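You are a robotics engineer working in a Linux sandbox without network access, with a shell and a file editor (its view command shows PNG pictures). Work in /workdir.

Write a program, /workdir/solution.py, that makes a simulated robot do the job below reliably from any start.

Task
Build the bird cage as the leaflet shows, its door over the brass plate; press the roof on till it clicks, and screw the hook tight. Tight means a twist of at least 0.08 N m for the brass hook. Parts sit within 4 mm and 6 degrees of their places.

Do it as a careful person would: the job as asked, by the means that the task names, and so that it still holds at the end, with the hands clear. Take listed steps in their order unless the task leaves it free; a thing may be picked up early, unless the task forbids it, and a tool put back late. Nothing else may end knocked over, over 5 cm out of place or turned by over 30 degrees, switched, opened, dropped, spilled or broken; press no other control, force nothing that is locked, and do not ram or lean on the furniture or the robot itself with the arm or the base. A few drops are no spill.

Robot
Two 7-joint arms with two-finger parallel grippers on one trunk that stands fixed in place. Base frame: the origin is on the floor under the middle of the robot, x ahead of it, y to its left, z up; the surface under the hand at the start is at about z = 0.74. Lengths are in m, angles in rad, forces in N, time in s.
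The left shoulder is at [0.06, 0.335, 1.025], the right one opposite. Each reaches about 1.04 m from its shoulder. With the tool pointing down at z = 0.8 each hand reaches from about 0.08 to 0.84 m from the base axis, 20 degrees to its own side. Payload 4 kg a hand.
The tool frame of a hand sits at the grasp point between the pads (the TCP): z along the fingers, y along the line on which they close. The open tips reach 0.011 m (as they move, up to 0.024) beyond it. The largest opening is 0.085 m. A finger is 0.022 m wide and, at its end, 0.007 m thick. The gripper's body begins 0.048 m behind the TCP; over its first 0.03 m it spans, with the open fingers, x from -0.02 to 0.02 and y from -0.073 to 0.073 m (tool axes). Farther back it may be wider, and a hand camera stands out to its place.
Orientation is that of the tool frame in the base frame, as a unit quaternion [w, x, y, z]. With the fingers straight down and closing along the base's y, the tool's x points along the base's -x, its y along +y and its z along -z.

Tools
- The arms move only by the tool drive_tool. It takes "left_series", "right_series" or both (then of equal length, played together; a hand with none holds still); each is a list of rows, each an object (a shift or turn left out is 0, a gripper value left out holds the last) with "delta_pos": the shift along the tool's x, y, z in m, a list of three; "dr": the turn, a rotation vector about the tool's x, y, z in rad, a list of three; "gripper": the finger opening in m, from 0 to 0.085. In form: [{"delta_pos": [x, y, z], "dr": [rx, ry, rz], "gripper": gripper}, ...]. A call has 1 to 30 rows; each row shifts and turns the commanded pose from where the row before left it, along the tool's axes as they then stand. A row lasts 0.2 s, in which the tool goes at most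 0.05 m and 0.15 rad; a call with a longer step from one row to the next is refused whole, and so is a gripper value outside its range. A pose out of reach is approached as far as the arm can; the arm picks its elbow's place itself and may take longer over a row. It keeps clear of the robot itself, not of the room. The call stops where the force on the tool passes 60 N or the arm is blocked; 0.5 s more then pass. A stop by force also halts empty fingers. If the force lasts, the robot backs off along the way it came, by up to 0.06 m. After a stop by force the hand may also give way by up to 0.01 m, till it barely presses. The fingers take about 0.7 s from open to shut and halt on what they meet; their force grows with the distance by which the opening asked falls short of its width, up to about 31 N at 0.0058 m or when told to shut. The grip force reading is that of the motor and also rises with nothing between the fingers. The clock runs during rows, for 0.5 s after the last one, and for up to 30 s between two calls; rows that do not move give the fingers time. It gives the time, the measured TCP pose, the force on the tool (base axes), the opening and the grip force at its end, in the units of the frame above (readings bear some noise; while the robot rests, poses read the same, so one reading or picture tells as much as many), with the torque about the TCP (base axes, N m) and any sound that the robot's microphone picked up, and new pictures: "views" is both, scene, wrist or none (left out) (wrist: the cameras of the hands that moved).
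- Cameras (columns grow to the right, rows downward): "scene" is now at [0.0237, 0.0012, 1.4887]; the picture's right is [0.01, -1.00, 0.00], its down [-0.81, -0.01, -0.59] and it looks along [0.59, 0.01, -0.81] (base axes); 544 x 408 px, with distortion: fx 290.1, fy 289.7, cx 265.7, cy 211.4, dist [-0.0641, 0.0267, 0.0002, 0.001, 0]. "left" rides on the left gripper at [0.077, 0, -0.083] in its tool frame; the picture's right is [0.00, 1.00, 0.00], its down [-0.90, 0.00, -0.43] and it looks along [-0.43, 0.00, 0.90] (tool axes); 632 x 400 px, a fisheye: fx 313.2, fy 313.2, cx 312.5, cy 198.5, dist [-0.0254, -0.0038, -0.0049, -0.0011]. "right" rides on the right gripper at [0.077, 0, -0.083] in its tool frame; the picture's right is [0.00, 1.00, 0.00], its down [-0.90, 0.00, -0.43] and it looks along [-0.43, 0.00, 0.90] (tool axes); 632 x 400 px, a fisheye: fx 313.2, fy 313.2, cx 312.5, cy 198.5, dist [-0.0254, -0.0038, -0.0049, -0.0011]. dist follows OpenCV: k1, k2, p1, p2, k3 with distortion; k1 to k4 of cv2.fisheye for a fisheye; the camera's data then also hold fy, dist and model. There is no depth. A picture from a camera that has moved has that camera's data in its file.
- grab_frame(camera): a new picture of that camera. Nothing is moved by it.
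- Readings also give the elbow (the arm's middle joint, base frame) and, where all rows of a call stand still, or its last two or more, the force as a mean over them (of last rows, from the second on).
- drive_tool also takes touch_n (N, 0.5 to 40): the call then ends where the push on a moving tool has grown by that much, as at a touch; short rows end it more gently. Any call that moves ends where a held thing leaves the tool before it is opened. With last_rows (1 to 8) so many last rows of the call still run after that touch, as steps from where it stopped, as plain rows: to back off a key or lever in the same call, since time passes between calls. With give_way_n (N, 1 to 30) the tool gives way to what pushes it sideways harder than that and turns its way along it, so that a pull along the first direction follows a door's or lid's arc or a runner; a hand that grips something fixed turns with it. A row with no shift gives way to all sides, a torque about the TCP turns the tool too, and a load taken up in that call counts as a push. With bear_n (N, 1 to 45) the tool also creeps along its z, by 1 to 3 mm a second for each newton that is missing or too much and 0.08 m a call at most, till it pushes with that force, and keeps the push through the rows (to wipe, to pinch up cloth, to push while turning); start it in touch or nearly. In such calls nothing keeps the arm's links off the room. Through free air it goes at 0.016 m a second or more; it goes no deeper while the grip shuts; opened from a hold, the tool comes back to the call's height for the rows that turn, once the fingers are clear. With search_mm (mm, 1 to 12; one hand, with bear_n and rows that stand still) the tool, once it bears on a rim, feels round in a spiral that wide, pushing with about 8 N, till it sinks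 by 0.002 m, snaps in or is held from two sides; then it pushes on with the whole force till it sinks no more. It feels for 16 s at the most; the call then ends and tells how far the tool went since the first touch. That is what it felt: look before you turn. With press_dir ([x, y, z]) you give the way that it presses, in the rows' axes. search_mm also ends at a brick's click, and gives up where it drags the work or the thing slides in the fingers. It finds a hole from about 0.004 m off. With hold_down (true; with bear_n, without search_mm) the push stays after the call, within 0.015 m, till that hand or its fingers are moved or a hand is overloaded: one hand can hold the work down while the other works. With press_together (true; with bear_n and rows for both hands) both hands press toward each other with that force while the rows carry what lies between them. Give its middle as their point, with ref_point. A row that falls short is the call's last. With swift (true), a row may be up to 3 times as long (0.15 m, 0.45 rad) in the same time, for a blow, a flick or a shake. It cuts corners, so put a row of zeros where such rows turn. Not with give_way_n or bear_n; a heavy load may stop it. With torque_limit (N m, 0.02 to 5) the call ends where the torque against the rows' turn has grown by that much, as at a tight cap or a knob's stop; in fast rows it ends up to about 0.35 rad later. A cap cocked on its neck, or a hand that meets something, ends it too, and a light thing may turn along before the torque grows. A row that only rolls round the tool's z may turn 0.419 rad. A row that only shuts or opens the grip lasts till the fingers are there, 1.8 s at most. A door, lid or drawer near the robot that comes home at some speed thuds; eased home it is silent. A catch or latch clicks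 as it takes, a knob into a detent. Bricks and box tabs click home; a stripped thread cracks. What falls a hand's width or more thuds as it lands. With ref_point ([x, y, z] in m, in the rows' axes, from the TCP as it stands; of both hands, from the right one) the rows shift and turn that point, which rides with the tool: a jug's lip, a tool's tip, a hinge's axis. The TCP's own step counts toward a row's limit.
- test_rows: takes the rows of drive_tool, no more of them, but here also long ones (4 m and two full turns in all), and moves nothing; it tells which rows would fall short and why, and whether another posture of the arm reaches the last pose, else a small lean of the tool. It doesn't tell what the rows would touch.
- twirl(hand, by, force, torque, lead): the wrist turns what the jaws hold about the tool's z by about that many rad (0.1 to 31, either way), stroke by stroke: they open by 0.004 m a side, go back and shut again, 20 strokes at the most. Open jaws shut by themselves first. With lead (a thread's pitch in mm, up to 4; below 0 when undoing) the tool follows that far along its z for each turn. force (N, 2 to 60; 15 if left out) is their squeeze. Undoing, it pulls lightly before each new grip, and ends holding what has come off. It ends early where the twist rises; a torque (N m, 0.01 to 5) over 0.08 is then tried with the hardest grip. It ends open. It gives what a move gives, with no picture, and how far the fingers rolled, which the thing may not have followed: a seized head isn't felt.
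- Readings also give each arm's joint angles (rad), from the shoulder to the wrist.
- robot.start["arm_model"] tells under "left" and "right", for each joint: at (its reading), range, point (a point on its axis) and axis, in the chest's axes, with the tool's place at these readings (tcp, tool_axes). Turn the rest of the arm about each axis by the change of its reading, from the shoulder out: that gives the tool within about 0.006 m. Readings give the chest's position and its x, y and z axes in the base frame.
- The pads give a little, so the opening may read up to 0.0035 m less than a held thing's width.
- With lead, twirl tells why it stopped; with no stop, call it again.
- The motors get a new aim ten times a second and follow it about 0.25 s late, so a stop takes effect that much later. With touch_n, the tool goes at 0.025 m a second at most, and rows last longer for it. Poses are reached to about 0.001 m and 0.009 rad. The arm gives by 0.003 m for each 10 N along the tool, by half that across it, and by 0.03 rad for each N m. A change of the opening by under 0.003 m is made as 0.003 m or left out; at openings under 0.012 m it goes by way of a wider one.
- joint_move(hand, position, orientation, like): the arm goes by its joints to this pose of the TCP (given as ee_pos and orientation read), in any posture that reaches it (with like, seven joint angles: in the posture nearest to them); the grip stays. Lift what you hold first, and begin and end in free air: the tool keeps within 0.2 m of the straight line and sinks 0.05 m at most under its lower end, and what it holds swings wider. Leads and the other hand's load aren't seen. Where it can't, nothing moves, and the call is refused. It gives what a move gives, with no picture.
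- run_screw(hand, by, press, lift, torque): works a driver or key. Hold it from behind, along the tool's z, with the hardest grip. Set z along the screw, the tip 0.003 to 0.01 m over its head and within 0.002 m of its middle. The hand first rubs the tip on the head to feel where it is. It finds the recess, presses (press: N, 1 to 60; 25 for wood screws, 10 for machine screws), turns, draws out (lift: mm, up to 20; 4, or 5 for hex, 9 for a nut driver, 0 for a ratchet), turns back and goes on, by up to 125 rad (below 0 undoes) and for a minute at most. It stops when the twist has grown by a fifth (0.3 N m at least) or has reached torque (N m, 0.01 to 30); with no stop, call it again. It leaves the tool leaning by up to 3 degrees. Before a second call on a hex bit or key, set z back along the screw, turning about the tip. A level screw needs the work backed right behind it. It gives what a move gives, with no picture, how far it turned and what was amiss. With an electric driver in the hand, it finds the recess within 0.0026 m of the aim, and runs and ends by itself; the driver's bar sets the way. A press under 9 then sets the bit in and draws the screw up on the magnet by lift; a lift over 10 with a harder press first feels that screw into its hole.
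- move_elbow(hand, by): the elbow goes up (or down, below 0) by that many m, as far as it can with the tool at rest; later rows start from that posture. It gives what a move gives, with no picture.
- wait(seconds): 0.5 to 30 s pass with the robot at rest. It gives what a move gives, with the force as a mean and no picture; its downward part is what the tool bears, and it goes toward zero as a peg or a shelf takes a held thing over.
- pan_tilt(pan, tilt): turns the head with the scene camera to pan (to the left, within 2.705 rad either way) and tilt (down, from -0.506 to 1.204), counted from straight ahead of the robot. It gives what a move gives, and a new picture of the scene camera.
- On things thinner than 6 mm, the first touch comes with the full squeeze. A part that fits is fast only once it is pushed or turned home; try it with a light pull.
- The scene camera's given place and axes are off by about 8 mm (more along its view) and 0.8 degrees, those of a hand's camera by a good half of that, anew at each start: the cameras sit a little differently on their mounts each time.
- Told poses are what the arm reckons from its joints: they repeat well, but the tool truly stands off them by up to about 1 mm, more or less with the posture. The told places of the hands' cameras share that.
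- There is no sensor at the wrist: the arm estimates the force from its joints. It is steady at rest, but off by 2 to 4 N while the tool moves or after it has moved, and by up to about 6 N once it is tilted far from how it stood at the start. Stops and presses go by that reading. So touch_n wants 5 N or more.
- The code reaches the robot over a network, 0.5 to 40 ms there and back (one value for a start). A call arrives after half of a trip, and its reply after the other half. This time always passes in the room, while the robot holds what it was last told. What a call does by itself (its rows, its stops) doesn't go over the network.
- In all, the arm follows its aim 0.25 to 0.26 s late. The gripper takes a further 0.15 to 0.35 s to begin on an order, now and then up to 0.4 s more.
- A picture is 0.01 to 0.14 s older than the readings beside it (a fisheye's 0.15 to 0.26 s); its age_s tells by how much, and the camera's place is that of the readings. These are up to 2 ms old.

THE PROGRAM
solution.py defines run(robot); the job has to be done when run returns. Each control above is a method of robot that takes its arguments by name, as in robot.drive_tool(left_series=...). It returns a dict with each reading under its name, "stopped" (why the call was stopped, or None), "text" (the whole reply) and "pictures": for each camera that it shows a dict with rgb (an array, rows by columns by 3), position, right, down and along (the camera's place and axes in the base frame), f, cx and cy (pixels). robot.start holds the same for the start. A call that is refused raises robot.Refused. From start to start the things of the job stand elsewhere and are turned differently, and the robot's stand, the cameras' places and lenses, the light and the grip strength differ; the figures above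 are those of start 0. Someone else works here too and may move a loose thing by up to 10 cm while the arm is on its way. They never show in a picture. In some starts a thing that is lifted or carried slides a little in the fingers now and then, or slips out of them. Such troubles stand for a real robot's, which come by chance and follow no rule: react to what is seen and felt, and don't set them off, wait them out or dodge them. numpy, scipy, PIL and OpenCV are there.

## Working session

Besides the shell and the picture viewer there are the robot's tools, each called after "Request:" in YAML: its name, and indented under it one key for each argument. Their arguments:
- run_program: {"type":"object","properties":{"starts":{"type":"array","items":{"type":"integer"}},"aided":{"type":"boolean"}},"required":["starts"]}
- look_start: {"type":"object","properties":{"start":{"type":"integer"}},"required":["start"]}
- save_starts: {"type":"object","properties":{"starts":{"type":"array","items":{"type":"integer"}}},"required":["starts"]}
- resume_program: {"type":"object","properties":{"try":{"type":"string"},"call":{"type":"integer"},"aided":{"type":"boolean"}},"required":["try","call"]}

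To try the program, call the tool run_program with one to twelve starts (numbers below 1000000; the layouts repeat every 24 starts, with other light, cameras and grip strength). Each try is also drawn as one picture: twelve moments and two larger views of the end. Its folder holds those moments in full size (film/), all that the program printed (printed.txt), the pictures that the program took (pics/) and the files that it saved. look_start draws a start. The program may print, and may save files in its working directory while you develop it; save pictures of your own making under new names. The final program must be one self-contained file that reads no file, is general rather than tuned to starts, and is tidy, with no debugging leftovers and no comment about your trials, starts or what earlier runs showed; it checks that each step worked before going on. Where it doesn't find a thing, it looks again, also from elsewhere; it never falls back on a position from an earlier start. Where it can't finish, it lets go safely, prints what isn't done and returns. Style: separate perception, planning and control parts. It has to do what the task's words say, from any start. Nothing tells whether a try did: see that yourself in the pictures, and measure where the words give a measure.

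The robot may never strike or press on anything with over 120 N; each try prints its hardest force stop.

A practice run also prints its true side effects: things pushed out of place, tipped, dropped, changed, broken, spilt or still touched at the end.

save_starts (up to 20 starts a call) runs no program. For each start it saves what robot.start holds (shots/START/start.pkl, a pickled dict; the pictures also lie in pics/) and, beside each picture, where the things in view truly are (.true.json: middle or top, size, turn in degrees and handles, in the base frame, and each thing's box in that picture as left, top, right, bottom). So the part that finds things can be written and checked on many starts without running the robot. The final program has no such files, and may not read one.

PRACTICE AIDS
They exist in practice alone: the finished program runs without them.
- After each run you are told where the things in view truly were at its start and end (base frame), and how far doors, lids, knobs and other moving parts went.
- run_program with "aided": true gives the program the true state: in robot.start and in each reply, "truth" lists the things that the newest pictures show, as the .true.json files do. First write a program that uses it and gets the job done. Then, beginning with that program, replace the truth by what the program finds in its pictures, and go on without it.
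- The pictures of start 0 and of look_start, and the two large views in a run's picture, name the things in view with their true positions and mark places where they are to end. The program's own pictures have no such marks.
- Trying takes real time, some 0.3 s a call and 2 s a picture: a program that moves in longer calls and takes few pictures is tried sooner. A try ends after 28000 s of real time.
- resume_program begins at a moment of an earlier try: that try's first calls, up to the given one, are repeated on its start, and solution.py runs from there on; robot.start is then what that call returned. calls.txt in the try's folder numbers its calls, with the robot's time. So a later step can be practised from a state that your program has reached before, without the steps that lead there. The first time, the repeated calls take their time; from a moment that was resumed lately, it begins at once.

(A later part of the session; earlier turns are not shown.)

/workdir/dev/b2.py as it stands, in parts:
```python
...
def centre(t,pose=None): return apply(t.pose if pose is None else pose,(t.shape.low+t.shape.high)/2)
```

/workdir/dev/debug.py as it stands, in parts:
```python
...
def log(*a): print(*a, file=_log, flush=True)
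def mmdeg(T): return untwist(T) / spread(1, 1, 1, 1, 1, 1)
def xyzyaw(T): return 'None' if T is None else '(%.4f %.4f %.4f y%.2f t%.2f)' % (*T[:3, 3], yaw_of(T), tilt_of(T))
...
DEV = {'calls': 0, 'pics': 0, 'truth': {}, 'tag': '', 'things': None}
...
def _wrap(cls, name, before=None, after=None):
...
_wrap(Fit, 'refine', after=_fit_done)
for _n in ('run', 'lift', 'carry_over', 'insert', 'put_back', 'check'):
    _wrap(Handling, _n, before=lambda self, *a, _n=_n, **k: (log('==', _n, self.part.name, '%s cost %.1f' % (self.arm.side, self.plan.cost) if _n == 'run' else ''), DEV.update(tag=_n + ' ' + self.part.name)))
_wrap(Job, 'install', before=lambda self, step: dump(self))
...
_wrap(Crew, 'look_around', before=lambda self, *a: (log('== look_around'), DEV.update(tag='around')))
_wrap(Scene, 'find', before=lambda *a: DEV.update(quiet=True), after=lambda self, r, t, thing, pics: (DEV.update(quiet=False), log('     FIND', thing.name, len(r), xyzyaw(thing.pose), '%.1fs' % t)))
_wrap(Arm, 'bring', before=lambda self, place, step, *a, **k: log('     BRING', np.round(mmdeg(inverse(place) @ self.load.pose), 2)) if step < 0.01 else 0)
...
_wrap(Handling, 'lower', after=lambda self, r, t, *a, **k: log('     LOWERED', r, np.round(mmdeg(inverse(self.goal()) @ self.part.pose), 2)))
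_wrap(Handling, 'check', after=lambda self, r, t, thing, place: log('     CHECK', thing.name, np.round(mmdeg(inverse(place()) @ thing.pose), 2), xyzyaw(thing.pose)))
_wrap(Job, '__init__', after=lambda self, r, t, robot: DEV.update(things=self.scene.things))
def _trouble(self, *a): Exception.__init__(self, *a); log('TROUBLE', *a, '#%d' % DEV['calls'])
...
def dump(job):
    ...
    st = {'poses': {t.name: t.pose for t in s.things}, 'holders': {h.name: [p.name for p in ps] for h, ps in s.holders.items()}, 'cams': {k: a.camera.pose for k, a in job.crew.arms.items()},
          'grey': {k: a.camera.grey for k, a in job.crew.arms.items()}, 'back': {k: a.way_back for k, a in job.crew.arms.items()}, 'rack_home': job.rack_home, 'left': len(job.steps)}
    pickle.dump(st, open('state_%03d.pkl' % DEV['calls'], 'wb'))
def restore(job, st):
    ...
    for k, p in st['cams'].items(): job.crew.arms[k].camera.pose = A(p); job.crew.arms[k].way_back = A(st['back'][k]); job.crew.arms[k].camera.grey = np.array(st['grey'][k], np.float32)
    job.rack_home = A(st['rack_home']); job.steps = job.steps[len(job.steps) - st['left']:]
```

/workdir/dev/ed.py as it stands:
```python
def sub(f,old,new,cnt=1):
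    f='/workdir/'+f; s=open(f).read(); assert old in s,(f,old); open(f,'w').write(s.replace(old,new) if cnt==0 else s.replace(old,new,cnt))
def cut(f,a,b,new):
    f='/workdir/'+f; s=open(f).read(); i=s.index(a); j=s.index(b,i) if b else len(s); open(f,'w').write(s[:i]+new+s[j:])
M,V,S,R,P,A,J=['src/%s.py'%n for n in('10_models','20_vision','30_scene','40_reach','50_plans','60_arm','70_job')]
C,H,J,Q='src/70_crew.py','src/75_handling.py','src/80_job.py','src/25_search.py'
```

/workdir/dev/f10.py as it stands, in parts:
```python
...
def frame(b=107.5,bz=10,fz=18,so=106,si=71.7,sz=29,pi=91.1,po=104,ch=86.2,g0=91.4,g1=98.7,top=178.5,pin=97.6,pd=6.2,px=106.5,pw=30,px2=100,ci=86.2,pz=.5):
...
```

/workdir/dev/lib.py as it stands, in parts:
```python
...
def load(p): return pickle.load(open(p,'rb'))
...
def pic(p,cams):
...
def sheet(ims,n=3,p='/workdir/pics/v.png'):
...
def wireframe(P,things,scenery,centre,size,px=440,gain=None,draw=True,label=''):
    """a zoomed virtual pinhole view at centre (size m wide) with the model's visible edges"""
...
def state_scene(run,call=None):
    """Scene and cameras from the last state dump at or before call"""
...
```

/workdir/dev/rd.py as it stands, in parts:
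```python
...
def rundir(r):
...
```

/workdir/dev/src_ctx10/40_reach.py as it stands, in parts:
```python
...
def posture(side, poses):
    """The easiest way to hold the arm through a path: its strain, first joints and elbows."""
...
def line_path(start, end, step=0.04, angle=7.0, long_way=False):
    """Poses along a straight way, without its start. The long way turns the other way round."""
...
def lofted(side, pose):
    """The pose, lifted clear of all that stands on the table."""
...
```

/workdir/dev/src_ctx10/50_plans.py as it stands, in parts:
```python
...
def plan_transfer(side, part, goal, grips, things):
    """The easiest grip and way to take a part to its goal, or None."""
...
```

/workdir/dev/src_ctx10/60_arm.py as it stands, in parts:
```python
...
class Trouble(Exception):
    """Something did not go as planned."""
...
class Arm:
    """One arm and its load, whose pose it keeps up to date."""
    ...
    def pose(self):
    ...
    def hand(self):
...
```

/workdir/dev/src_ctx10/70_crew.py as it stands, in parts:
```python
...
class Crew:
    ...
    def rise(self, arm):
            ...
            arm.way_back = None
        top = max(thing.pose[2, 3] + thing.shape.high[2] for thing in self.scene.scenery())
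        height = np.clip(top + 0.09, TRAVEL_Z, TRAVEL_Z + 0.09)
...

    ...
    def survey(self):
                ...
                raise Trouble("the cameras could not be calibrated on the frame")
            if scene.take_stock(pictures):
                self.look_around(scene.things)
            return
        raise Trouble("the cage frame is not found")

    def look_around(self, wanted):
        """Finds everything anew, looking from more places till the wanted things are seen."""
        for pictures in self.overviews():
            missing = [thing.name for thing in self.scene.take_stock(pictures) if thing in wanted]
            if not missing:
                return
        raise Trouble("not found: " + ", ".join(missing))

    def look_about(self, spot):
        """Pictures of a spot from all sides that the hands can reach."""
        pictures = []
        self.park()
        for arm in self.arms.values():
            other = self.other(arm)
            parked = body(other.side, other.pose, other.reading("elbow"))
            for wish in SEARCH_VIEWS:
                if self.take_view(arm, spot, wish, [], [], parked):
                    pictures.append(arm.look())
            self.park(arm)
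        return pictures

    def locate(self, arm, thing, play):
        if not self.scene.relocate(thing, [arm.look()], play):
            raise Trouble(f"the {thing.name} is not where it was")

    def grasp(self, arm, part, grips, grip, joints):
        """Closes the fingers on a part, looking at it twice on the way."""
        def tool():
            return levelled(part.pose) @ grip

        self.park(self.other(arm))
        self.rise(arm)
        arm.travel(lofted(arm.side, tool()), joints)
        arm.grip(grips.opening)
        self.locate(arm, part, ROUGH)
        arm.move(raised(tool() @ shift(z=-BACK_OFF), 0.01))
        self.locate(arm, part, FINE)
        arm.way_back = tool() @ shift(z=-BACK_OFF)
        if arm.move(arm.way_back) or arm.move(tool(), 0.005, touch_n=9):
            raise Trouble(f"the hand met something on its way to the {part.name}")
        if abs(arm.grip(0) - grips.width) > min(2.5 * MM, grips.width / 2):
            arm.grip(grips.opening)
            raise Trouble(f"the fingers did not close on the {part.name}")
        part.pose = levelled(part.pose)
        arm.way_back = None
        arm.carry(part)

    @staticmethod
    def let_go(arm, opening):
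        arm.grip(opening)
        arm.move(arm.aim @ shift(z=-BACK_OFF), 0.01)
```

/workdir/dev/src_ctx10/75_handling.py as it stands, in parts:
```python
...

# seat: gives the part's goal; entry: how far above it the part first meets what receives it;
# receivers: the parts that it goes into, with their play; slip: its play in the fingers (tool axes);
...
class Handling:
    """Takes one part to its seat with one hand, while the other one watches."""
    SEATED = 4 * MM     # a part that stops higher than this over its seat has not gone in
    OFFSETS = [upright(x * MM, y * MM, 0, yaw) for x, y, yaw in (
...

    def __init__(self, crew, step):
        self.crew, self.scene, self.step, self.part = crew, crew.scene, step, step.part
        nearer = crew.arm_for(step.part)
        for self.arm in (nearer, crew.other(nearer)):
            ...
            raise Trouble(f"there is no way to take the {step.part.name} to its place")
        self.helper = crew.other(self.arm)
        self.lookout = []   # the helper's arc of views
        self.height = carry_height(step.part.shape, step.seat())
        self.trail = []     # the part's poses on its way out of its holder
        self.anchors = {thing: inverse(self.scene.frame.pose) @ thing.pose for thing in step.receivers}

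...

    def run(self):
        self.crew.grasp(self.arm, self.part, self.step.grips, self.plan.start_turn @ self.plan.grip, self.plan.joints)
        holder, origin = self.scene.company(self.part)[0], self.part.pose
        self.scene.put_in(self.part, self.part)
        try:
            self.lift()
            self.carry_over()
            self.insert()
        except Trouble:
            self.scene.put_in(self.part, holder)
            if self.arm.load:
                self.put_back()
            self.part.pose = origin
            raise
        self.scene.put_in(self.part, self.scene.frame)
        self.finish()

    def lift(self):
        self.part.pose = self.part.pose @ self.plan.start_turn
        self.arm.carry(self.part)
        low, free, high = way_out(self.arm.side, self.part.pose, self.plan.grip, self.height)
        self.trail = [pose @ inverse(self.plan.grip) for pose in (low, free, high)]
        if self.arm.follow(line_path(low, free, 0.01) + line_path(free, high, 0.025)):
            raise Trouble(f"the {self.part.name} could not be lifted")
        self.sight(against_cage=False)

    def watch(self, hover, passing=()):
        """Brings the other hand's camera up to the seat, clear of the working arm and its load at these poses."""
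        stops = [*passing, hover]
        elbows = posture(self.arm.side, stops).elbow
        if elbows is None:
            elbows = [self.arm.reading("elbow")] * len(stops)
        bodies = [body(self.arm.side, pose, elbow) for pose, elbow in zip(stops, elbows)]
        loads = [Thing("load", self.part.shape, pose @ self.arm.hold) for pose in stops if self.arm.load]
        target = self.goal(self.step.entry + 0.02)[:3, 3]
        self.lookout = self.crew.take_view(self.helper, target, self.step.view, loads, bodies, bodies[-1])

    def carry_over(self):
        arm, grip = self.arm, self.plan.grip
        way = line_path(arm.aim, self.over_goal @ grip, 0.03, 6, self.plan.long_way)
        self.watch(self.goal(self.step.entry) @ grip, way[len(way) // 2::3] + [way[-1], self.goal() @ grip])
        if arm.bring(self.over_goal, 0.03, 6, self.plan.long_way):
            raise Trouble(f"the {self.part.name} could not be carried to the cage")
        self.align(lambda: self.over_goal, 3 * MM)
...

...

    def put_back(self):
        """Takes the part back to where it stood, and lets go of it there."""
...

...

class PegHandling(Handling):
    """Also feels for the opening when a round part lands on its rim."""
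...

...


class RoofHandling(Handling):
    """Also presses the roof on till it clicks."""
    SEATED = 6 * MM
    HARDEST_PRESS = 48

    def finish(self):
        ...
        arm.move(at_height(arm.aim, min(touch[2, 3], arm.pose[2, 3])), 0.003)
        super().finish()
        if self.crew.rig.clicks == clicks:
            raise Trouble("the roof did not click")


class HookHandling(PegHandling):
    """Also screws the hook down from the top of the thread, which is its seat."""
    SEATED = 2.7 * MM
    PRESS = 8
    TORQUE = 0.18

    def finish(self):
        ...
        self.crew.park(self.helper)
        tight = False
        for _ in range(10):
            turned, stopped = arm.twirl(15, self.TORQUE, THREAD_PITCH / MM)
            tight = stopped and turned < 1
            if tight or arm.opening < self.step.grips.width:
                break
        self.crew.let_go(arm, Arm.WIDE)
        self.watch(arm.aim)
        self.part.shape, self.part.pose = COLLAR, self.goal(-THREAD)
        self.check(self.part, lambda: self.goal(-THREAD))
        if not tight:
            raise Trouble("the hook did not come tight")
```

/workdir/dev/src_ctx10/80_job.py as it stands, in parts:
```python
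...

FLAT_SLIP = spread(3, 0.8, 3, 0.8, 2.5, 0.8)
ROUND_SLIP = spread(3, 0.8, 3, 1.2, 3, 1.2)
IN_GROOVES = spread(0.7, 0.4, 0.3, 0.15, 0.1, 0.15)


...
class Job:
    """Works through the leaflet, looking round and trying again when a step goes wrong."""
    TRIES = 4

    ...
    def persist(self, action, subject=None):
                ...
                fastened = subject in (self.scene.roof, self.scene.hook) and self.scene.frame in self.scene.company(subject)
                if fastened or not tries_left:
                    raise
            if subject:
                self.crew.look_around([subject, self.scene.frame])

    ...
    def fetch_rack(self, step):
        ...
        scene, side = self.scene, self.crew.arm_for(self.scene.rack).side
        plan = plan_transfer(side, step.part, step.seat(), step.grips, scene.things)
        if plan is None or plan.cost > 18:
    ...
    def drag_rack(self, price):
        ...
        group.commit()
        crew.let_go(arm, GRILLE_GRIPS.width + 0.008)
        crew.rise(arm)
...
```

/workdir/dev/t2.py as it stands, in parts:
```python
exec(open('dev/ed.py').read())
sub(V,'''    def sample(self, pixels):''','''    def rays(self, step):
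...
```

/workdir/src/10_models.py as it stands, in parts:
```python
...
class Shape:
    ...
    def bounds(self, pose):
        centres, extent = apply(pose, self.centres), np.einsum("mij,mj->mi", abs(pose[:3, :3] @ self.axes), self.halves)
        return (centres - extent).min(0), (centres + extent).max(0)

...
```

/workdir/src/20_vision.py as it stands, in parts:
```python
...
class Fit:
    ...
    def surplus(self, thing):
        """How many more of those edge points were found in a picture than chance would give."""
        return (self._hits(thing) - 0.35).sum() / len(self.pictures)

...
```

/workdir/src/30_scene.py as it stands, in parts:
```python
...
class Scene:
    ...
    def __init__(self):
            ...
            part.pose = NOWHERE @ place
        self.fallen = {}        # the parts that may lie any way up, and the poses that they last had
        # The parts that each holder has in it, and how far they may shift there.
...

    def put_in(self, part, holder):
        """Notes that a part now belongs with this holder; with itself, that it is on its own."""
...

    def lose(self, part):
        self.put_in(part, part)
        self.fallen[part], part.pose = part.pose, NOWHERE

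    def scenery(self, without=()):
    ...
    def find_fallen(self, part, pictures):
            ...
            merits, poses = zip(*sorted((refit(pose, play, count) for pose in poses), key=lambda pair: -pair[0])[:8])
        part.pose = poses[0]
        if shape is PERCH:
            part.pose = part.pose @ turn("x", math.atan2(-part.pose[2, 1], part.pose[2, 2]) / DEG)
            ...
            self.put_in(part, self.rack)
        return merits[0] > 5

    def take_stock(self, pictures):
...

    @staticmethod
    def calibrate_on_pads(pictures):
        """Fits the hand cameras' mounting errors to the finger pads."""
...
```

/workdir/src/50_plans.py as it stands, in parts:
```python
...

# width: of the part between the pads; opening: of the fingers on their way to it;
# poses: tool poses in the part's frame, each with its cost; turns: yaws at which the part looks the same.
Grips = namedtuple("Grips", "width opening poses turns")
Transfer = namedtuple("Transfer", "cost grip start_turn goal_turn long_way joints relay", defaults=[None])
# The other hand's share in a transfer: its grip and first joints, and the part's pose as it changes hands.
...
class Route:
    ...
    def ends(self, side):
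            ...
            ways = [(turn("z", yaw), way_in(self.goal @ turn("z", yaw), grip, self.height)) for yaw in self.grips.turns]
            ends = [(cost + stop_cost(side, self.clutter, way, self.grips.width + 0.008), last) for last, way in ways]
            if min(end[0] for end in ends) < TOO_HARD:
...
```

```bash
cd /workdir; python3 - <<'E'
exec(open('dev/ed.py').read())
sub(M,'''        centres, extent = apply(pose, self.centres), np.einsum("mij,mj->mi", abs(pose[:3, :3] @ self.axes), self.halves)
''','''        x, y, z = np.moveaxis(abs(pose[:3, :3] @ self.axes) * self.halves[:, None], -1, 0)
        centres, extent = apply(pose, self.centres), np.where(self.round[:, None], np.hypot(x, y), x + y) + z
''')
sub(V,"(self._hits(thing) - 0.35)","(self._hits(thing) - 0.45)")
sub(S,"        return merits[0] > 5\n","        return merits[0] > 3.5\n")
sub(S,'''        part.pose = poses[0]
''','''        afloat = shape.bounds(poses[0])[0][2] - TABLE_Z
        part.pose = raised(poses[0], -afloat if afloat < 4 * MM else 0)
''')
# crew
sub(C,"top = max(thing.pose[2, 3] + thing.shape.high[2] for thing in self.scene.scenery())","top = max(thing.shape.bounds(thing.pose)[1][2] for thing in self.scene.scenery())")
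cut(C,"            if scene.take_stock(pictures):","    def look_about",'''            if scene.take_stock(pictures):
                self.look_around()
            return
        raise Trouble("the cage frame is not found")

    def look_around(self):
        """Finds everything anew, looking from more places till all is seen."""
        for pictures in self.overviews():
            missing = self.scene.take_stock(pictures)
            if not missing:
                return
        raise Trouble("not found: " + ", ".join(thing.name for thing in missing))

    def find_again(self, thing):
        """Finds everything anew after some trouble with a thing, which may have been moved or have fallen."""
        scene = self.scene
        for round_, pictures in enumerate(self.overviews()):
            if thing in scene.fallen:
                scene.lose(thing)
            missing = scene.take_stock(pictures)
            if scene.frame in missing:
                continue
            if thing not in missing:
                return
            if round_ and thing not in scene.holders:
                scene.lose(thing)
            if thing in scene.fallen and self.find_fallen(thing, pictures):
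                return
        raise Trouble(f"the {thing.name} is not found")

    def find_fallen(self, part, overviews):
        """Looks closely at where a part fell, and then at where it seems to lie. Returns whether it was found."""
        spot = np.r_[self.scene.fallen[part][:2, 3], TABLE_Z + 0.04]
        for _ in range(2):
            sure = self.scene.find_fallen(part, overviews + self.look_about(spot))
            looked_at, spot = spot, apply(part.pose, part.shape.middle)
            if np.linalg.norm(spot - looked_at) < 0.12:
                break
        return sure

''')
cut(C,"    def grasp(self, arm","    @staticmethod\n    def let_go",'''    def grasp(self, arm, part, grips, grip, joints):
        """Closes the fingers on a part, looking at it twice on the way."""
        def tool():
            return trued(part.pose) @ grip

        self.park(self.other(arm))
        self.rise(arm)
        arm.travel(lofted(arm.side, tool()), joints)
        arm.grip(grips.opening)
        self.locate(arm, part, ROUGH)
        arm.move(raised(tool() @ shift(z=-BACK_OFF), 0.01))
        self.locate(arm, part, FINE)
        part.pose = trued(part.pose)
        self.close_on(arm, part, grips, grip)

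    @staticmethod
    def close_on(arm, part, grips, grip):
        tool = part.pose @ grip
        arm.way_back = tool @ shift(z=-BACK_OFF)
        if arm.move(arm.way_back) or (arm.move(tool, 0.005, touch_n=9) and gap(arm.pose, tool)[0] > 3 * MM):
            raise Trouble(f"the hand met something on its way to the {part.name}")
        if abs(arm.grip(0) - grips.width) > min(2.5 * MM, grips.width / 2):
            arm.grip(grips.opening)
            raise Trouble(f"the fingers did not close on the {part.name}")
        arm.way_back = None
        arm.carry(part)

''')
sub(S,'''        self.put_in(part, part)
        self.fallen[part], part.pose = part.pose, NOWHERE
''','''        """Notes that a part has to be searched for, any way up."""
        self.put_in(part, part)
        if part.pose is not NOWHERE:
            self.fallen[part], part.pose = part.pose, NOWHERE
''')
# handling
cut(H,"        nearer = crew.arm_for(step.part)","        self.helper = crew.other",'''        route = Route(step.part, step.seat(), step.grips, self.scene.things)
        near = crew.arm_for(step.part)
        far = crew.other(near)
        for self.arm, giver in ((near, None), (far, None), (far, near), (near, far)):
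            self.plan = route.relayed(giver.side, self.arm.side) if giver else route.direct(self.arm.side)
            if self.plan:
                break
        else:
            raise Trouble(f"there is no way to take the {step.part.name} to its place")
''')
cut(H,"    def run(self):\n        self.crew.grasp","    def watch(",'''    def run(self):
        scene, part, plan = self.scene, self.part, self.plan
        if plan.relay:
            self.crew.grasp(self.helper, part, RELAY_GRIPS[part.shape], plan.relay.grip, plan.relay.joints)
        else:
            self.crew.grasp(self.arm, part, self.step.grips, plan.start_turn @ plan.grip, plan.joints)
        holder, origin = scene.company(part)[0], part.pose
        scene.put_in(part, part)
        scene.fallen.pop(part, None)
        try:
            if plan.relay:
                self.take_over()
            else:
                self.take_up()
            self.carry_over()
            self.insert()
        except Trouble:
            if self.arm.load and self.trail:
                self.put_back()
                scene.put_in(part, holder)
                part.pose = origin
            raise
        scene.put_in(part, scene.frame)
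        self.finish()

    def lift(self, arm, grip):
        """Lifts the part to the carrying height. Returns its poses on the way."""
        low, free, high = way_out(arm.side, self.part.shape, self.part.pose, grip, self.height)
        if arm.follow(line_path(low, free, 0.01) + line_path(free, high, 0.025)):
            raise Trouble(f"the {self.part.name} could not be lifted")
        return [pose @ inverse(grip) for pose in (low, free, high)]

    def take_up(self):
        self.part.pose = self.part.pose @ self.plan.start_turn
        self.arm.carry(self.part)
        self.trail = self.lift(self.arm, self.plan.grip)
        self.sight(against_cage=False)

    def take_over(self):
        """The other hand lifts the part and holds it out, and the working hand takes it."""
        arm, giver, part, plan, grips = self.arm, self.helper, self.part, self.plan, self.step.grips
        grip = plan.start_turn @ plan.grip
        self.lift(giver, plan.relay.grip)
        giver.move(plan.relay.meeting @ plan.relay.grip, 0.03, 6)
        arm.travel(part.pose @ grip @ shift(z=-STAND_BY), plan.joints)
        arm.grip(grips.opening)
        for back in (0.08, BACK_OFF):
            arm.move(part.pose @ grip @ shift(z=-back), 0.02)
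            if not self.scene.sight(part, giver.pose, ROUND_SLIP, [giver.look(), arm.look()], [giver.hand, arm.hand]):
                raise Trouble(f"the {part.name} is not seen in the hand")
            giver.carry(part)
        self.crew.close_on(arm, part, grips, grip)
        self.crew.let_go(giver, RELAY_GRIPS[part.shape].opening, 2 * BACK_OFF)
        self.crew.park(giver)
        part.pose = part.pose @ plan.start_turn
        arm.carry(part)
        arm.move(lay_by(arm.side, self.over_goal @ plan.grip), 0.03, 6)
        self.sight(against_cage=False)

''')
sub(C,'''    def let_go(arm, opening):
        arm.grip(opening)
        arm.move(arm.aim @ shift(z=-BACK_OFF), 0.01)''','''    def let_go(arm, opening, back=BACK_OFF):
        arm.grip(opening)
        arm.move(arm.aim @ shift(z=-back), 0.01)''')
sub(J,'''FLAT_SLIP = spread(3, 0.8, 3, 0.8, 2.5, 0.8)
ROUND_SLIP = spread(3, 0.8, 3, 1.2, 3, 1.2)
IN_GROOVES''','IN_GROOVES')
sub(H,'''# seat: gives the part's goal;''','''FLAT_SLIP = spread(3, 0.8, 3, 0.8, 2.5, 0.8)
ROUND_SLIP = spread(3, 0.8, 3, 1.2, 3, 1.2)

# seat: gives the part's goal;''')
sub(J,"plan = plan_transfer(side, step.part, step.seat(), step.grips, scene.things)","plan = Route(step.part, step.seat(), step.grips, scene.things).direct(side)")
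E
grep -n "look_around\|way_out\|plan_transfer\|levelled" src/*.py dev/debug.py
```

```text
src/00_head.py:80:def levelled(pose):
src/00_head.py:85:    """The pose levelled, unless it is far from upright."""
src/00_head.py:86:    return levelled(pose) if tilt_of(pose) < 6 else pose
src/30_scene.py:87:        group = Group(members, levelled(members[0].pose))
src/50_plans.py:101:def way_out(side, shape, part_pose, grip, height):
src/50_plans.py:133:    def way_out(self, side, grip):
src/50_plans.py:134:        return way_out(side, self.shape, self.origin, grip, self.height)
src/50_plans.py:137:        low, free, high = way = self.way_out(side, grip)
src/50_plans.py:166:            low, free, high = self.way_out(side, option.start_turn @ option.grip)
src/50_plans.py:207:        low, free, high = self.way_out(side, grip)
src/50_plans.py:273:            if plan_handle_grip(side, stops, inverse(rack.pose) @ levelled(front.pose)):
src/70_crew.py:106:                self.look_around()
src/70_crew.py:110:    def look_around(self):
src/75_handling.py:77:        low, free, high = way_out(arm.side, self.part.shape, self.part.pose, grip, self.height)
src/75_handling.py:234:        arm.move(levelled(self.part.pose) @ self.plan.grip, 0.002, 1.0)
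src/80_job.py:70:                self.crew.look_around([subject, self.scene.frame])
src/80_job.py:110:        grip, joints = plan_handle_grip(arm.side, stops, inverse(rack.pose) @ levelled(front.pose))
src/80_job.py:117:        group.pose = at_height(levelled(arm.pose @ inverse(hold)), TABLE_Z)
dev/debug.py:64:_wrap(Crew, 'look_around', before=lambda self, *a: (log('== look_around'), DEV.update(tag='around')))
```

```bash
cd /workdir; python3 - <<'E'
exec(open('dev/ed.py').read())
sub(S,'''        if part.pose is not NOWHERE:
            self.fallen[part], part.pose = part.pose, NOWHERE
''','''        self.fallen.setdefault(part, part.pose)
        part.pose = NOWHERE
''')
sub(S,"self.fallen = {}        # the parts that may lie any way up, and the poses that they last had","self.fallen = {}        # the parts that may lie any way up, and the poses from which they fell")
sub(C,"for round_, pictures in enumerate","for attempt, pictures in enumerate")
sub(C,"if round_ and thing","if attempt and thing")
sub(C,'''        arm.way_back = None
        arm.carry(part)

    @staticmethod
    def let_go(arm, opening, back=BACK_OFF):
        arm.grip(opening)
''','''        arm.way_back = None

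    @staticmethod
    def let_go(arm, opening, back=BACK_OFF):
        arm.grip(opening)
''')
sub(P,'''# width: of the part between the pads; opening: of the fingers on their way to it;
# poses: tool poses in the part's frame, each with its cost; turns: yaws at which the part looks the same.
Grips = namedtuple("Grips", "width opening poses turns")
''','''
class Grips(namedtuple("Grips", "width opening poses turns")):
    """The ways to hold a part.

    width: of the part between the pads; opening: of the fingers on their way to it;
    poses: tool poses in the part's frame, each with its cost; turns: yaws at which the part looks the same.
    """

    @property
    def release(self):
        return min(self.width + 0.008, self.opening)


''')
sub(P,"self.grips.width + 0.008), last)","self.grips.release), last)")
sub(J,"GRILLE_GRIPS.width + 0.008","GRILLE_GRIPS.release")
cut(H,"    def run(self):\n        scene, part, plan","    def take_over(",'''    def run(self):
        scene, part, plan = self.scene, self.part, self.plan
        if plan.relay:
            lifter, grips, grip, joints = self.helper, RELAY_GRIPS[part.shape], plan.relay.grip, plan.relay.joints
        else:
            lifter, grips, grip, joints = self.arm, self.step.grips, plan.start_turn @ plan.grip, plan.joints
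        self.crew.grasp(lifter, part, grips, grip, joints)
        holder, origin = scene.company(part)[0], part.pose
        trail = way_out(lifter.side, part.shape, origin, grip, self.height)
        scene.take_out(part)
        try:
            self.lift(lifter, trail)
            if plan.relay:
                self.take_over()
            self.carry_over()
            self.insert()
        except Trouble:
            if self.put_back(lifter, trail, grips):
                scene.put_in(part, holder)
                part.pose = origin
            else:
                scene.lose(part)
            raise
        scene.put_in(part, scene.frame)
        self.finish()

    def lift(self, arm, trail):
        low, free, high = trail
        arm.carry(self.part)
        if arm.follow(line_path(low, free, 0.01) + line_path(free, high, 0.025)):
            raise Trouble(f"the {self.part.name} could not be lifted")

''')
sub(H,'''        self.lift(giver, plan.relay.grip)
''','')
sub(H,'''        self.crew.let_go(giver, RELAY_GRIPS[part.shape].opening, 2 * BACK_OFF)
        self.crew.park(giver)
        part.pose = part.pose @ plan.start_turn
        arm.carry(part)
        arm.move(lay_by(arm.side, self.over_goal @ plan.grip), 0.03, 6)
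        self.sight(against_cage=False)
''','''        arm.carry(part)
        self.crew.let_go(giver, RELAY_GRIPS[part.shape].opening, 2 * BACK_OFF)
        self.crew.park(giver)
        arm.move(lay_by(arm.side, self.over_goal @ plan.grip), 0.03, 6)
''')
sub(H,'''        arm, grip = self.arm, self.plan.grip
        way = line_path(''','''        arm, grip = self.arm, self.plan.grip
        self.part.pose = self.part.pose @ self.plan.start_turn
        arm.carry(self.part)
        self.sight(against_cage=False)
        way = line_path(''')
sub(H,'''        self.trail = []     # the part's poses on its way out of its holder
''','')
cut(H,"    def put_back(self):","class PegHandling",'''    def put_back(self, arm, trail, grips):
        """Takes the part back along the trail on which it was lifted. Returns whether it was let go there."""
        low, free, high = trail
        with contextlib.suppress(Trouble):
            if arm.load:
                in_hand = arm.hold if arm is self.helper else inverse(self.plan.grip)
                if np.linalg.norm((arm.pose - low)[:2, 3]) > 0.01:
                    arm.move(raised(arm.aim, max(high[2, 3] - arm.aim[2, 3], 0)), 0.01)
                    arm.bring(high @ in_hand, 0.03, 6, self.plan.long_way and gap(arm.aim, high)[1] > 60)
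                arm.bring(free @ in_hand, 0.025)
                arm.sink((low @ in_hand)[2, 3] - 2 * MM, 0.003, 6)
                self.crew.let_go(arm, grips.release)
                return True
        return False

    def finish(self):
        self.crew.let_go(self.arm, self.step.grips.release)
        self.check(self.goal)

    def check(self, place):
        """Looks whether the part, which has been let go, stands at place()."""
        part = self.part
        pictures, hands = [self.arm.look()] + self.helper.look_along(self.lookout[:1]), [self.arm.hand]
        self.scene.refit_cage(pictures, hands)
        if not self.scene.sight(part, part.pose, spread(2, 2, 2, 1.5, 1.5, 1.5), pictures, hands, {}):
            if not self.FASTENS:
                self.scene.lose(part)
            raise Trouble(f"the {part.name} is not seen in its place")
        distance, degrees = gap(part.pose, place())
        if distance > 4 * MM or degrees > 6:
            raise Trouble(f"the {part.name} is {distance / MM:.0f} mm and {degrees:.0f} degrees off its place")


''')
sub(H,"    SEATED = 4 * MM     # a part","    FASTENS = False\n    SEATED = 4 * MM     # a part")
sub(H,"    SEATED = 6 * MM\n","    FASTENS = True\n    SEATED = 6 * MM\n")
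sub(H,"    SEATED = 2.7 * MM\n","    FASTENS = True\n    SEATED = 2.7 * MM\n")
sub(H,'''        super().finish()
        if self.crew.rig.clicks == clicks:
            raise Trouble("the roof did not click")
''','''        if self.crew.rig.clicks == clicks:
            self.crew.let_go(arm, self.step.grips.release)
            self.scene.take_out(self.part)
            raise Trouble("the roof did not click")
        super().finish()
''')
cut(H,"        tight = False\n        for _ in range(10):",None,'''        for _ in range(10):
            turned, stopped = arm.twirl(15, self.TORQUE, THREAD_PITCH / MM)
            tight, empty = stopped and turned < 1, arm.opening < self.step.grips.width
            if tight or empty:
                break
        self.crew.let_go(arm, Arm.WIDE)
        if empty:
            self.scene.lose(self.part)
            raise Trouble("the hook came off its stud")
        self.watch(arm.aim)
        self.part.shape, self.part.pose = COLLAR, self.goal(-THREAD)
        self.check(lambda: self.goal(-THREAD))
        if not tight:
            raise Trouble("the hook did not come tight")


''')
cut(S,"    def put_in(self, part, holder):","    def lose(",'''    def take_out(self, part):
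        """Notes that a part is on its own, at a known pose."""
        self.fallen.pop(part, None)
        for parts in self.holders.values():
            if part in parts:
                parts.remove(part)

    def put_in(self, part, holder):
        self.take_out(part)
        if holder is not part:
            self.holders[holder].append(part)

''')
sub(S,'''        self.put_in(part, part)
        self.fallen.setdefault(part, part.pose)
        part.pose = NOWHERE
''','''        start = self.fallen.get(part, part.pose)
        self.take_out(part)
        self.fallen[part], part.pose = start, NOWHERE
''')
sub(J,"TRIES = 4","TRIES = 6")
sub(J,'''                if fastened or not tries_left:
                    raise
            if subject:
                self.crew.look_around([subject, self.scene.frame])''','''                if fastened or not tries_left or any(arm.load for arm in self.crew.arms.values()):
                    raise
            if subject:
                self.crew.find_again(subject)''')
D='dev/debug.py'
sub(D,"for _n in ('run', 'lift', 'carry_over', 'insert', 'put_back', 'check'):","for _n in ('run', 'lift', 'take_over', 'carry_over', 'insert', 'put_back', 'check'):")
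sub(D,"'%s cost %.1f' % (self.arm.side, self.plan.cost) if","'%s cost %.1f %s' % (self.arm.side, self.plan.cost, 'RELAY' if self.plan.relay else '') if")
sub(D,"after=lambda self, r, t, thing, place: log('     CHECK', thing.name, np.round(mmdeg(inverse(place()) @ thing.pose), 2), xyzyaw(thing.pose)))","after=lambda self, r, t, place: log('     CHECK', self.part.name, np.round(mmdeg(inverse(place()) @ self.part.pose), 2), xyzyaw(self.part.pose)))")
sub(D,"_wrap(Scene, 'find', ","""_wrap(Crew, 'find_again', before=lambda self, *a: (dump(DEV['job']), log('== find_again'), DEV.update(tag='again')))
_wrap(Crew, 'look_about', before=lambda self, *a: (log('== look_about', *a), DEV.update(tag='about')))
_wrap(Scene, 'find_fallen', before=lambda *a: DEV.update(quiet=True), after=lambda self, r, t, thing, pics: (DEV.update(quiet=False), log('     FALLEN', thing.name, r, apply(thing.pose, thing.shape.middle).round(3).tolist(), xyzyaw(thing.pose), self.company(thing)[0].name, '%.1fs' % t)))
_wrap(Scene, 'find', """)
sub(D,"DEV.update(things=self.scene.things))","DEV.update(things=self.scene.things, job=self))")
sub(D,"'rack_home': job.rack_home,","'fallen': {t.name: p for t, p in s.fallen.items()}, 'rack_home': job.rack_home,")
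sub(D,"    job.rack_home = A(st['rack_home']);","    s.fallen = {by[n]: A(p) for n, p in st.get('fallen', {}).items()}\n    job.rack_home = A(st['rack_home']);")
E
cat > dev/p3.py <<'E'
"""plans for the fallen parts of run 34 and the normal plans"""
exec(open('/workdir/dev/b2.py').read())
for run in sys.argv[1].split(','):
    known=load(f'fallen_{run}.pkl')
    for r in load(rundir(run)+'/drops.pkl'):
        if r['name'] not in known or not re.search(sys.argv[2],r['name']): continue
        s,cams=state_scene(run,r['call']); part=[t for t in s.things if t.name==r['name']][0]
        for t in s.things:
            if t.name in known and t.pose[2,3]<0: t.pose=known[t.name]
        pose=known[part.name]; a=part.shape.bounds(pose)[0][2]-TABLE_Z; part.pose=raised(pose,-a if a<.004 else 0)
        steps=leaflet(s); F=s.frame.pose
        for st in steps:
            if st.part is part: break
            st.part.pose=st.seat()
        t0=time.time(); R=Route(part,st.seat(),st.grips,s.things); near='left' if part.pose[1,3]>-.02 else 'right'; far='left' if near=='right' else 'right'
        out=[]
        for k,f in (('near',lambda:R.direct(near)),('far',lambda:R.direct(far)),('relay',lambda:R.relayed(near,far)),('relay2',lambda:R.relayed(far,near))):
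            t0=time.time(); p=f(); out.append('%s %s %.0fs'%(k,'-' if p is None else '%.1f'%p.cost,time.time()-t0))
            if p: break
        print(run,part.name[:12],centre(part).round(3).tolist(),'tilt %.0f'%tilt_of(part.pose),' | '.join(out),flush=True)
E
cd dev; (OMP_NUM_THREADS=1 timeout 570 python3 p3.py 34s0,34s1,34s3,34s5 . > /tmp/a.txt 2>&1 & OMP_NUM_THREADS=1 timeout 570 python3 p3.py 34s2,34s6,34s7,34s8 . > /tmp/b.txt 2>&1; wait); cat /tmp/a.txt /tmp/b.txt
```

```text
34s0 floor pan [0.556, 0.194, 0.751] tilt 0 near 3.4 0s
34s0 first side g [0.718, 0.204, 0.824] tilt 34 near - 0s | far - 0s | relay - 0s | relay2 - 0s
34s0 first seed c [0.71, -0.158, 0.759] tilt 93 near - 0s | far - 0s | relay - 0s | relay2 - 0s
34s0 second seed  [0.508, -0.182, 0.759] tilt 79 near 9.0 0s
34s0 perch [0.511, 0.378, 0.77] tilt 1 near 0.9 1s
34s0 sliding door [0.57, -0.456, 0.745] tilt 73 near - 0s | far - 0s | relay 4.5 2s
34s0 hook [0.57, -0.339, 0.749] tilt 101 near - 0s | far - 0s | relay - 1s | relay2 - 0s
34s1 floor pan [0.527, 0.204, 0.751] tilt 0 near 3.4 0s
34s1 second side  [0.778, 0.216, 0.831] tilt 0 near 2.1 0s
34s1 first seed c [0.597, -0.162, 0.755] tilt 1 near 8.6 1s
34s1 second seed  [0.654, -0.16, 0.755] tilt 1 near 8.1 1s
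34s1 perch [0.574, 0.388, 0.771] tilt 0 near 0.7 0s
34s1 sliding door [0.548, -0.388, 0.792] tilt 2 near 3.5 0s
34s3 floor pan [0.543, 0.189, 0.751] tilt 0 near 3.4 0s
34s3 front grille [0.689, 0.223, 0.83] tilt 1 near 2.3 1s
34s3 first seed c [0.569, -0.184, 0.759] tilt 86 near - 0s | far - 0s | relay 8.1 3s
34s3 second seed  [0.469, -0.138, 0.755] tilt 0 near 7.5 1s
34s3 perch [0.505, 0.381, 0.769] tilt 0 near 0.9 0s
34s3 sliding door [0.488, -0.336, 0.793] tilt 2 near 3.9 0s
34s5 floor pan [0.518, 0.19, 0.751] tilt 0 near 3.4 0s
34s5 second side  [0.803, 0.288, 0.832] tilt 3 near - 0s | far - 0s | relay - 0s | relay2 - 0s
34s5 first seed c [0.868, -0.224, 0.768] tilt 84 near - 0s | far - 0s | relay 8.4 3s
34s5 second seed  [0.537, -0.176, 0.755] tilt 0 near 8.8 1s
34s5 perch [0.638, 0.363, 0.746] tilt 0 near 7.4 0s
34s5 sliding door [0.608, -0.411, 0.751] tilt 90 near 6.1 0s
34s2 floor pan [0.535, 0.192, 0.751] tilt 0 near 3.4 0s
34s2 back grille [0.691, 0.247, 0.813] tilt 89 near - 0s | far - 0s | relay - 0s | relay2 - 0s
34s2 first seed c [0.464, -0.153, 0.755] tilt 0 near 8.7 1s
34s2 second seed  [0.619, -0.146, 0.77] tilt 74 near 8.7 0s
34s2 perch [0.559, 0.388, 0.764] tilt 12 near 1.5 1s
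34s2 sliding door [0.503, -0.383, 0.793] tilt 3 near 6.0 0s
34s6 floor pan [0.551, 0.192, 0.751] tilt 0 near 3.4 0s
34s6 back grille [0.831, 0.162, 0.831] tilt 0 near 5.7 0s
34s6 first seed c [0.65, -0.169, 0.77] tilt 64 near - 0s | far - 0s | relay 8.3 3s
34s6 second seed  [0.428, -0.112, 0.757] tilt 172 near - 0s | far - 0s | relay 9.1 3s
34s6 perch [0.539, 0.372, 0.771] tilt 0 near 0.9 1s
34s6 sliding door [0.683, -0.503, 0.745] tilt 74 near - 0s | far - 0s | relay 6.9 2s
34s6 hook [0.542, -0.455, 0.79] tilt 1 near 9.1 0s
34s7 floor pan [0.538, 0.188, 0.751] tilt 0 near 3.4 0s
34s7 front grille [0.645, 0.388, 0.759] tilt 85 near - 0s | far - 0s | relay 6.6 2s
34s7 first seed c [0.618, -0.271, 0.762] tilt 154 near - 0s | far - 0s | relay 8.8 3s
34s7 sliding door [0.461, -0.256, 0.794] tilt 2 near 3.3 0s
34s8 floor pan [0.527, 0.186, 0.751] tilt 0 near 3.4 0s
34s8 first side g [0.725, 0.249, 0.831] tilt 0 near 11.8 0s
34s8 first seed c [0.558, -0.171, 0.755] tilt 0 near 8.6 1s
34s8 second seed  [0.475, -0.248, 0.755] tilt 1 near 7.0 0s
34s8 perch [0.541, 0.364, 0.766] tilt 7 near 2.1 1s
34s8 sliding door [0.676, -0.553, 0.751] tilt 90 near 5.6 0s
34s8 hook [0.528, -0.44, 0.789] tilt 1 near 8.2 0s
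```

```bash
cd /workdir/dev; OMP_NUM_THREADS=1 python3 b3.py 34s0 'pan|grille|cup|door|hook|perch' ; cat > t1.py <<'E'
exec(open('/workdir/dev/b2.py').read())
def setup(run,name):
    known=load(f'fallen_{run}.pkl'); r=[r for r in load(rundir(run)+'/drops.pkl') if name in r['name']][0]
    s,cams=state_scene(run,r['call']); part=[t for t in s.things if t.name==r['name']][0]
    for t in s.things:
        if t.name in known and t.pose[2,3]<0: t.pose=known[t.name]
    pose=known[part.name]; a=part.shape.bounds(pose)[0][2]-TABLE_Z; part.pose=raised(pose,-a if a<.004 else 0)
    for st in leaflet(s):
        if st.part is part: break
        st.part.pose=st.seat()
    return s,part,st,Route(part,st.seat(),st.grips,s.things),[pic(f'{run}/p{p:03d}',cams) for p in r['pics']]
def why(R,side,grips,grip):
    low,free,high=way=R.way_out(side,grip); hand=hand_shape(grips.opening)
    return 'tab %.1f strain %.1f crowd %.1f clear %.1f among %.1f tilt %.0f'%((hand_shape(grips.width).bounds(low)[0][2]-TABLE_Z)/MM,posture(side,way+[low@shift(z=-BACK_OFF)]).strain,R.clutter.crowding([raised(low, z) for z in (0.008, 0.04, 0.08, 0.12)], grips.opening),R.clutter.clearance(hand,[low,low@shift(z=-BACK_OFF)])/MM,hand.room_among(low,R.things)/MM,180-tilt_of(low))
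if __name__=='__main__':
  ims=[]
  for run,name,side in (('34s0','side','left'),('34s2','back','left'),('34s0','hook','right'),('34s0','first seed','right')):
    s,part,st,R,P=setup(run,name); print(run,name,xyzyaw(part.pose),R.direct(side) is not None)
    c=centre(part); ims+=[wireframe(p,[part],s.scenery(),c,.35 if 'g' in part.name else .2,px=330) for p in nearest(P,shift(*c),2)]
    H=RELAY_GRIPS[part.shape]; L=[(turn('z',y)@g) for g,_ in H.poses for y in H.turns]; L.sort(key=lambda g:-tilt_of(R.origin@g))
    for g in L[:5]: print('   relay',why(R,side,H,g))
    if name=='side':
        for g,_ in list(R.ends(side))[::6]: print('   direct',why(R,side,st.grips,g))
  sheet(ims,4)
E
OMP_NUM_THREADS=1 python3 t1.py
```

```text
34s0 floor pan True 37.5 0.87 [0.556, 0.194, 0.751] tilt 0 yaw 1 floor pan | truth [((0.556, 0.195, 0.751), 0)] 14s
34s0 first side g True 32.6 0.76 [0.729, 0.204, 0.816] tilt 34 yaw -92 first side  | truth [((0.73, 0.204, 0.816), 35)] 29s
34s0 first seed c True 6.7 0.69 [0.715, -0.158, 0.759] tilt 167 yaw 102 first seed  | truth [] 28s
34s0 second seed  True 16.3 0.81 [0.507, -0.182, 0.759] tilt 87 yaw -49 second seed | truth [] 30s
34s0 perch True 33.1 0.85 [0.511, 0.379, 0.77] tilt 1 yaw 94 perch | truth [] 10s
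34s0 sliding door True 34.2 0.77 [0.57, -0.456, 0.745] tilt 73 yaw 170 sliding doo | truth [] 15s
34s0 hook True 16.8 0.68 [0.57, -0.339, 0.749] tilt 101 yaw 115 hook | truth [] 10s
34s0 side (0.6819 0.2056 0.7591 y-92.21 t34.41) False
   relay tab 94.6 strain 0.6 crowd inf clear -18.1 among -2.9 tilt 56
   relay tab 76.9 strain 0.7 crowd inf clear -18.1 among -2.6 tilt 56
   relay tab 93.8 strain 0.6 crowd inf clear -17.3 among -2.9 tilt 56
   relay tab 76.0 strain 0.7 crowd inf clear -17.3 among -3.0 tilt 56
   relay tab -112.8 strain inf crowd inf clear -26.9 among -8.5 tilt 124
   direct tab 113.7 strain inf crowd inf clear -13.2 among -2.6 tilt 58
   direct tab 114.0 strain inf crowd inf clear -8.0 among -0.6 tilt 39
   direct tab 113.4 strain inf crowd inf clear -13.0 among -2.4 tilt 51
   direct tab 113.8 strain inf crowd inf clear -12.4 among -2.5 tilt 58
   direct tab 114.0 strain inf crowd inf clear -7.8 among -0.6 tilt 39
   direct tab 113.6 strain inf crowd inf clear -12.7 among -1.2 tilt 45
   direct tab 113.6 strain inf crowd inf clear -12.6 among -1.2 tilt 45
34s2 back (0.7569 0.2138 0.7917 y-116.49 t89.48) False
   relay tab 50.3 strain 0.0 crowd inf clear -6.9 among 0.7 tilt 1
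   relay tab 50.3 strain 0.3 crowd inf clear -10.4 among 1.5 tilt 1
   relay tab 48.8 strain 0.0 crowd inf clear -6.9 among 0.6 tilt 1
   relay tab 48.8 strain 0.3 crowd inf clear -10.4 among 1.5 tilt 1
   relay tab -276.2 strain inf crowd inf clear 5.8 among -8.9 tilt 179
34s0 hook (0.5421 -0.3511 0.7549 y115.40 t100.89) False
   relay tab 6.7 strain 0.3 crowd 0.0 clear 19.6 among 19.4 tilt 11
   relay tab 6.7 strain 0.0 crowd 0.0 clear 19.6 among 19.4 tilt 11
   relay tab 3.7 strain 0.3 crowd 0.0 clear 19.6 among 19.4 tilt 11
   relay tab 3.7 strain 0.0 crowd 0.0 clear 19.6 among 19.4 tilt 11
   relay tab 4.1 strain 0.9 crowd 0.0 clear 15.8 among 15.5 tilt 21
34s0 first seed (0.7113 -0.1568 0.7744 y102.24 t167.00) False
   relay tab 7.9 strain 1.7 crowd inf clear -11.4 among -5.1 tilt 2
   relay tab 7.9 strain 1.9 crowd inf clear -12.3 among -5.0 tilt 2
   relay tab 7.0 strain 1.2 crowd inf clear -5.0 among -3.8 tilt 4
   relay tab 7.0 strain 1.2 crowd inf clear -9.9 among -3.7 tilt 4
   relay tab 5.8 strain 4.6 crowd inf clear -22.5 among -6.1 tilt 6
```

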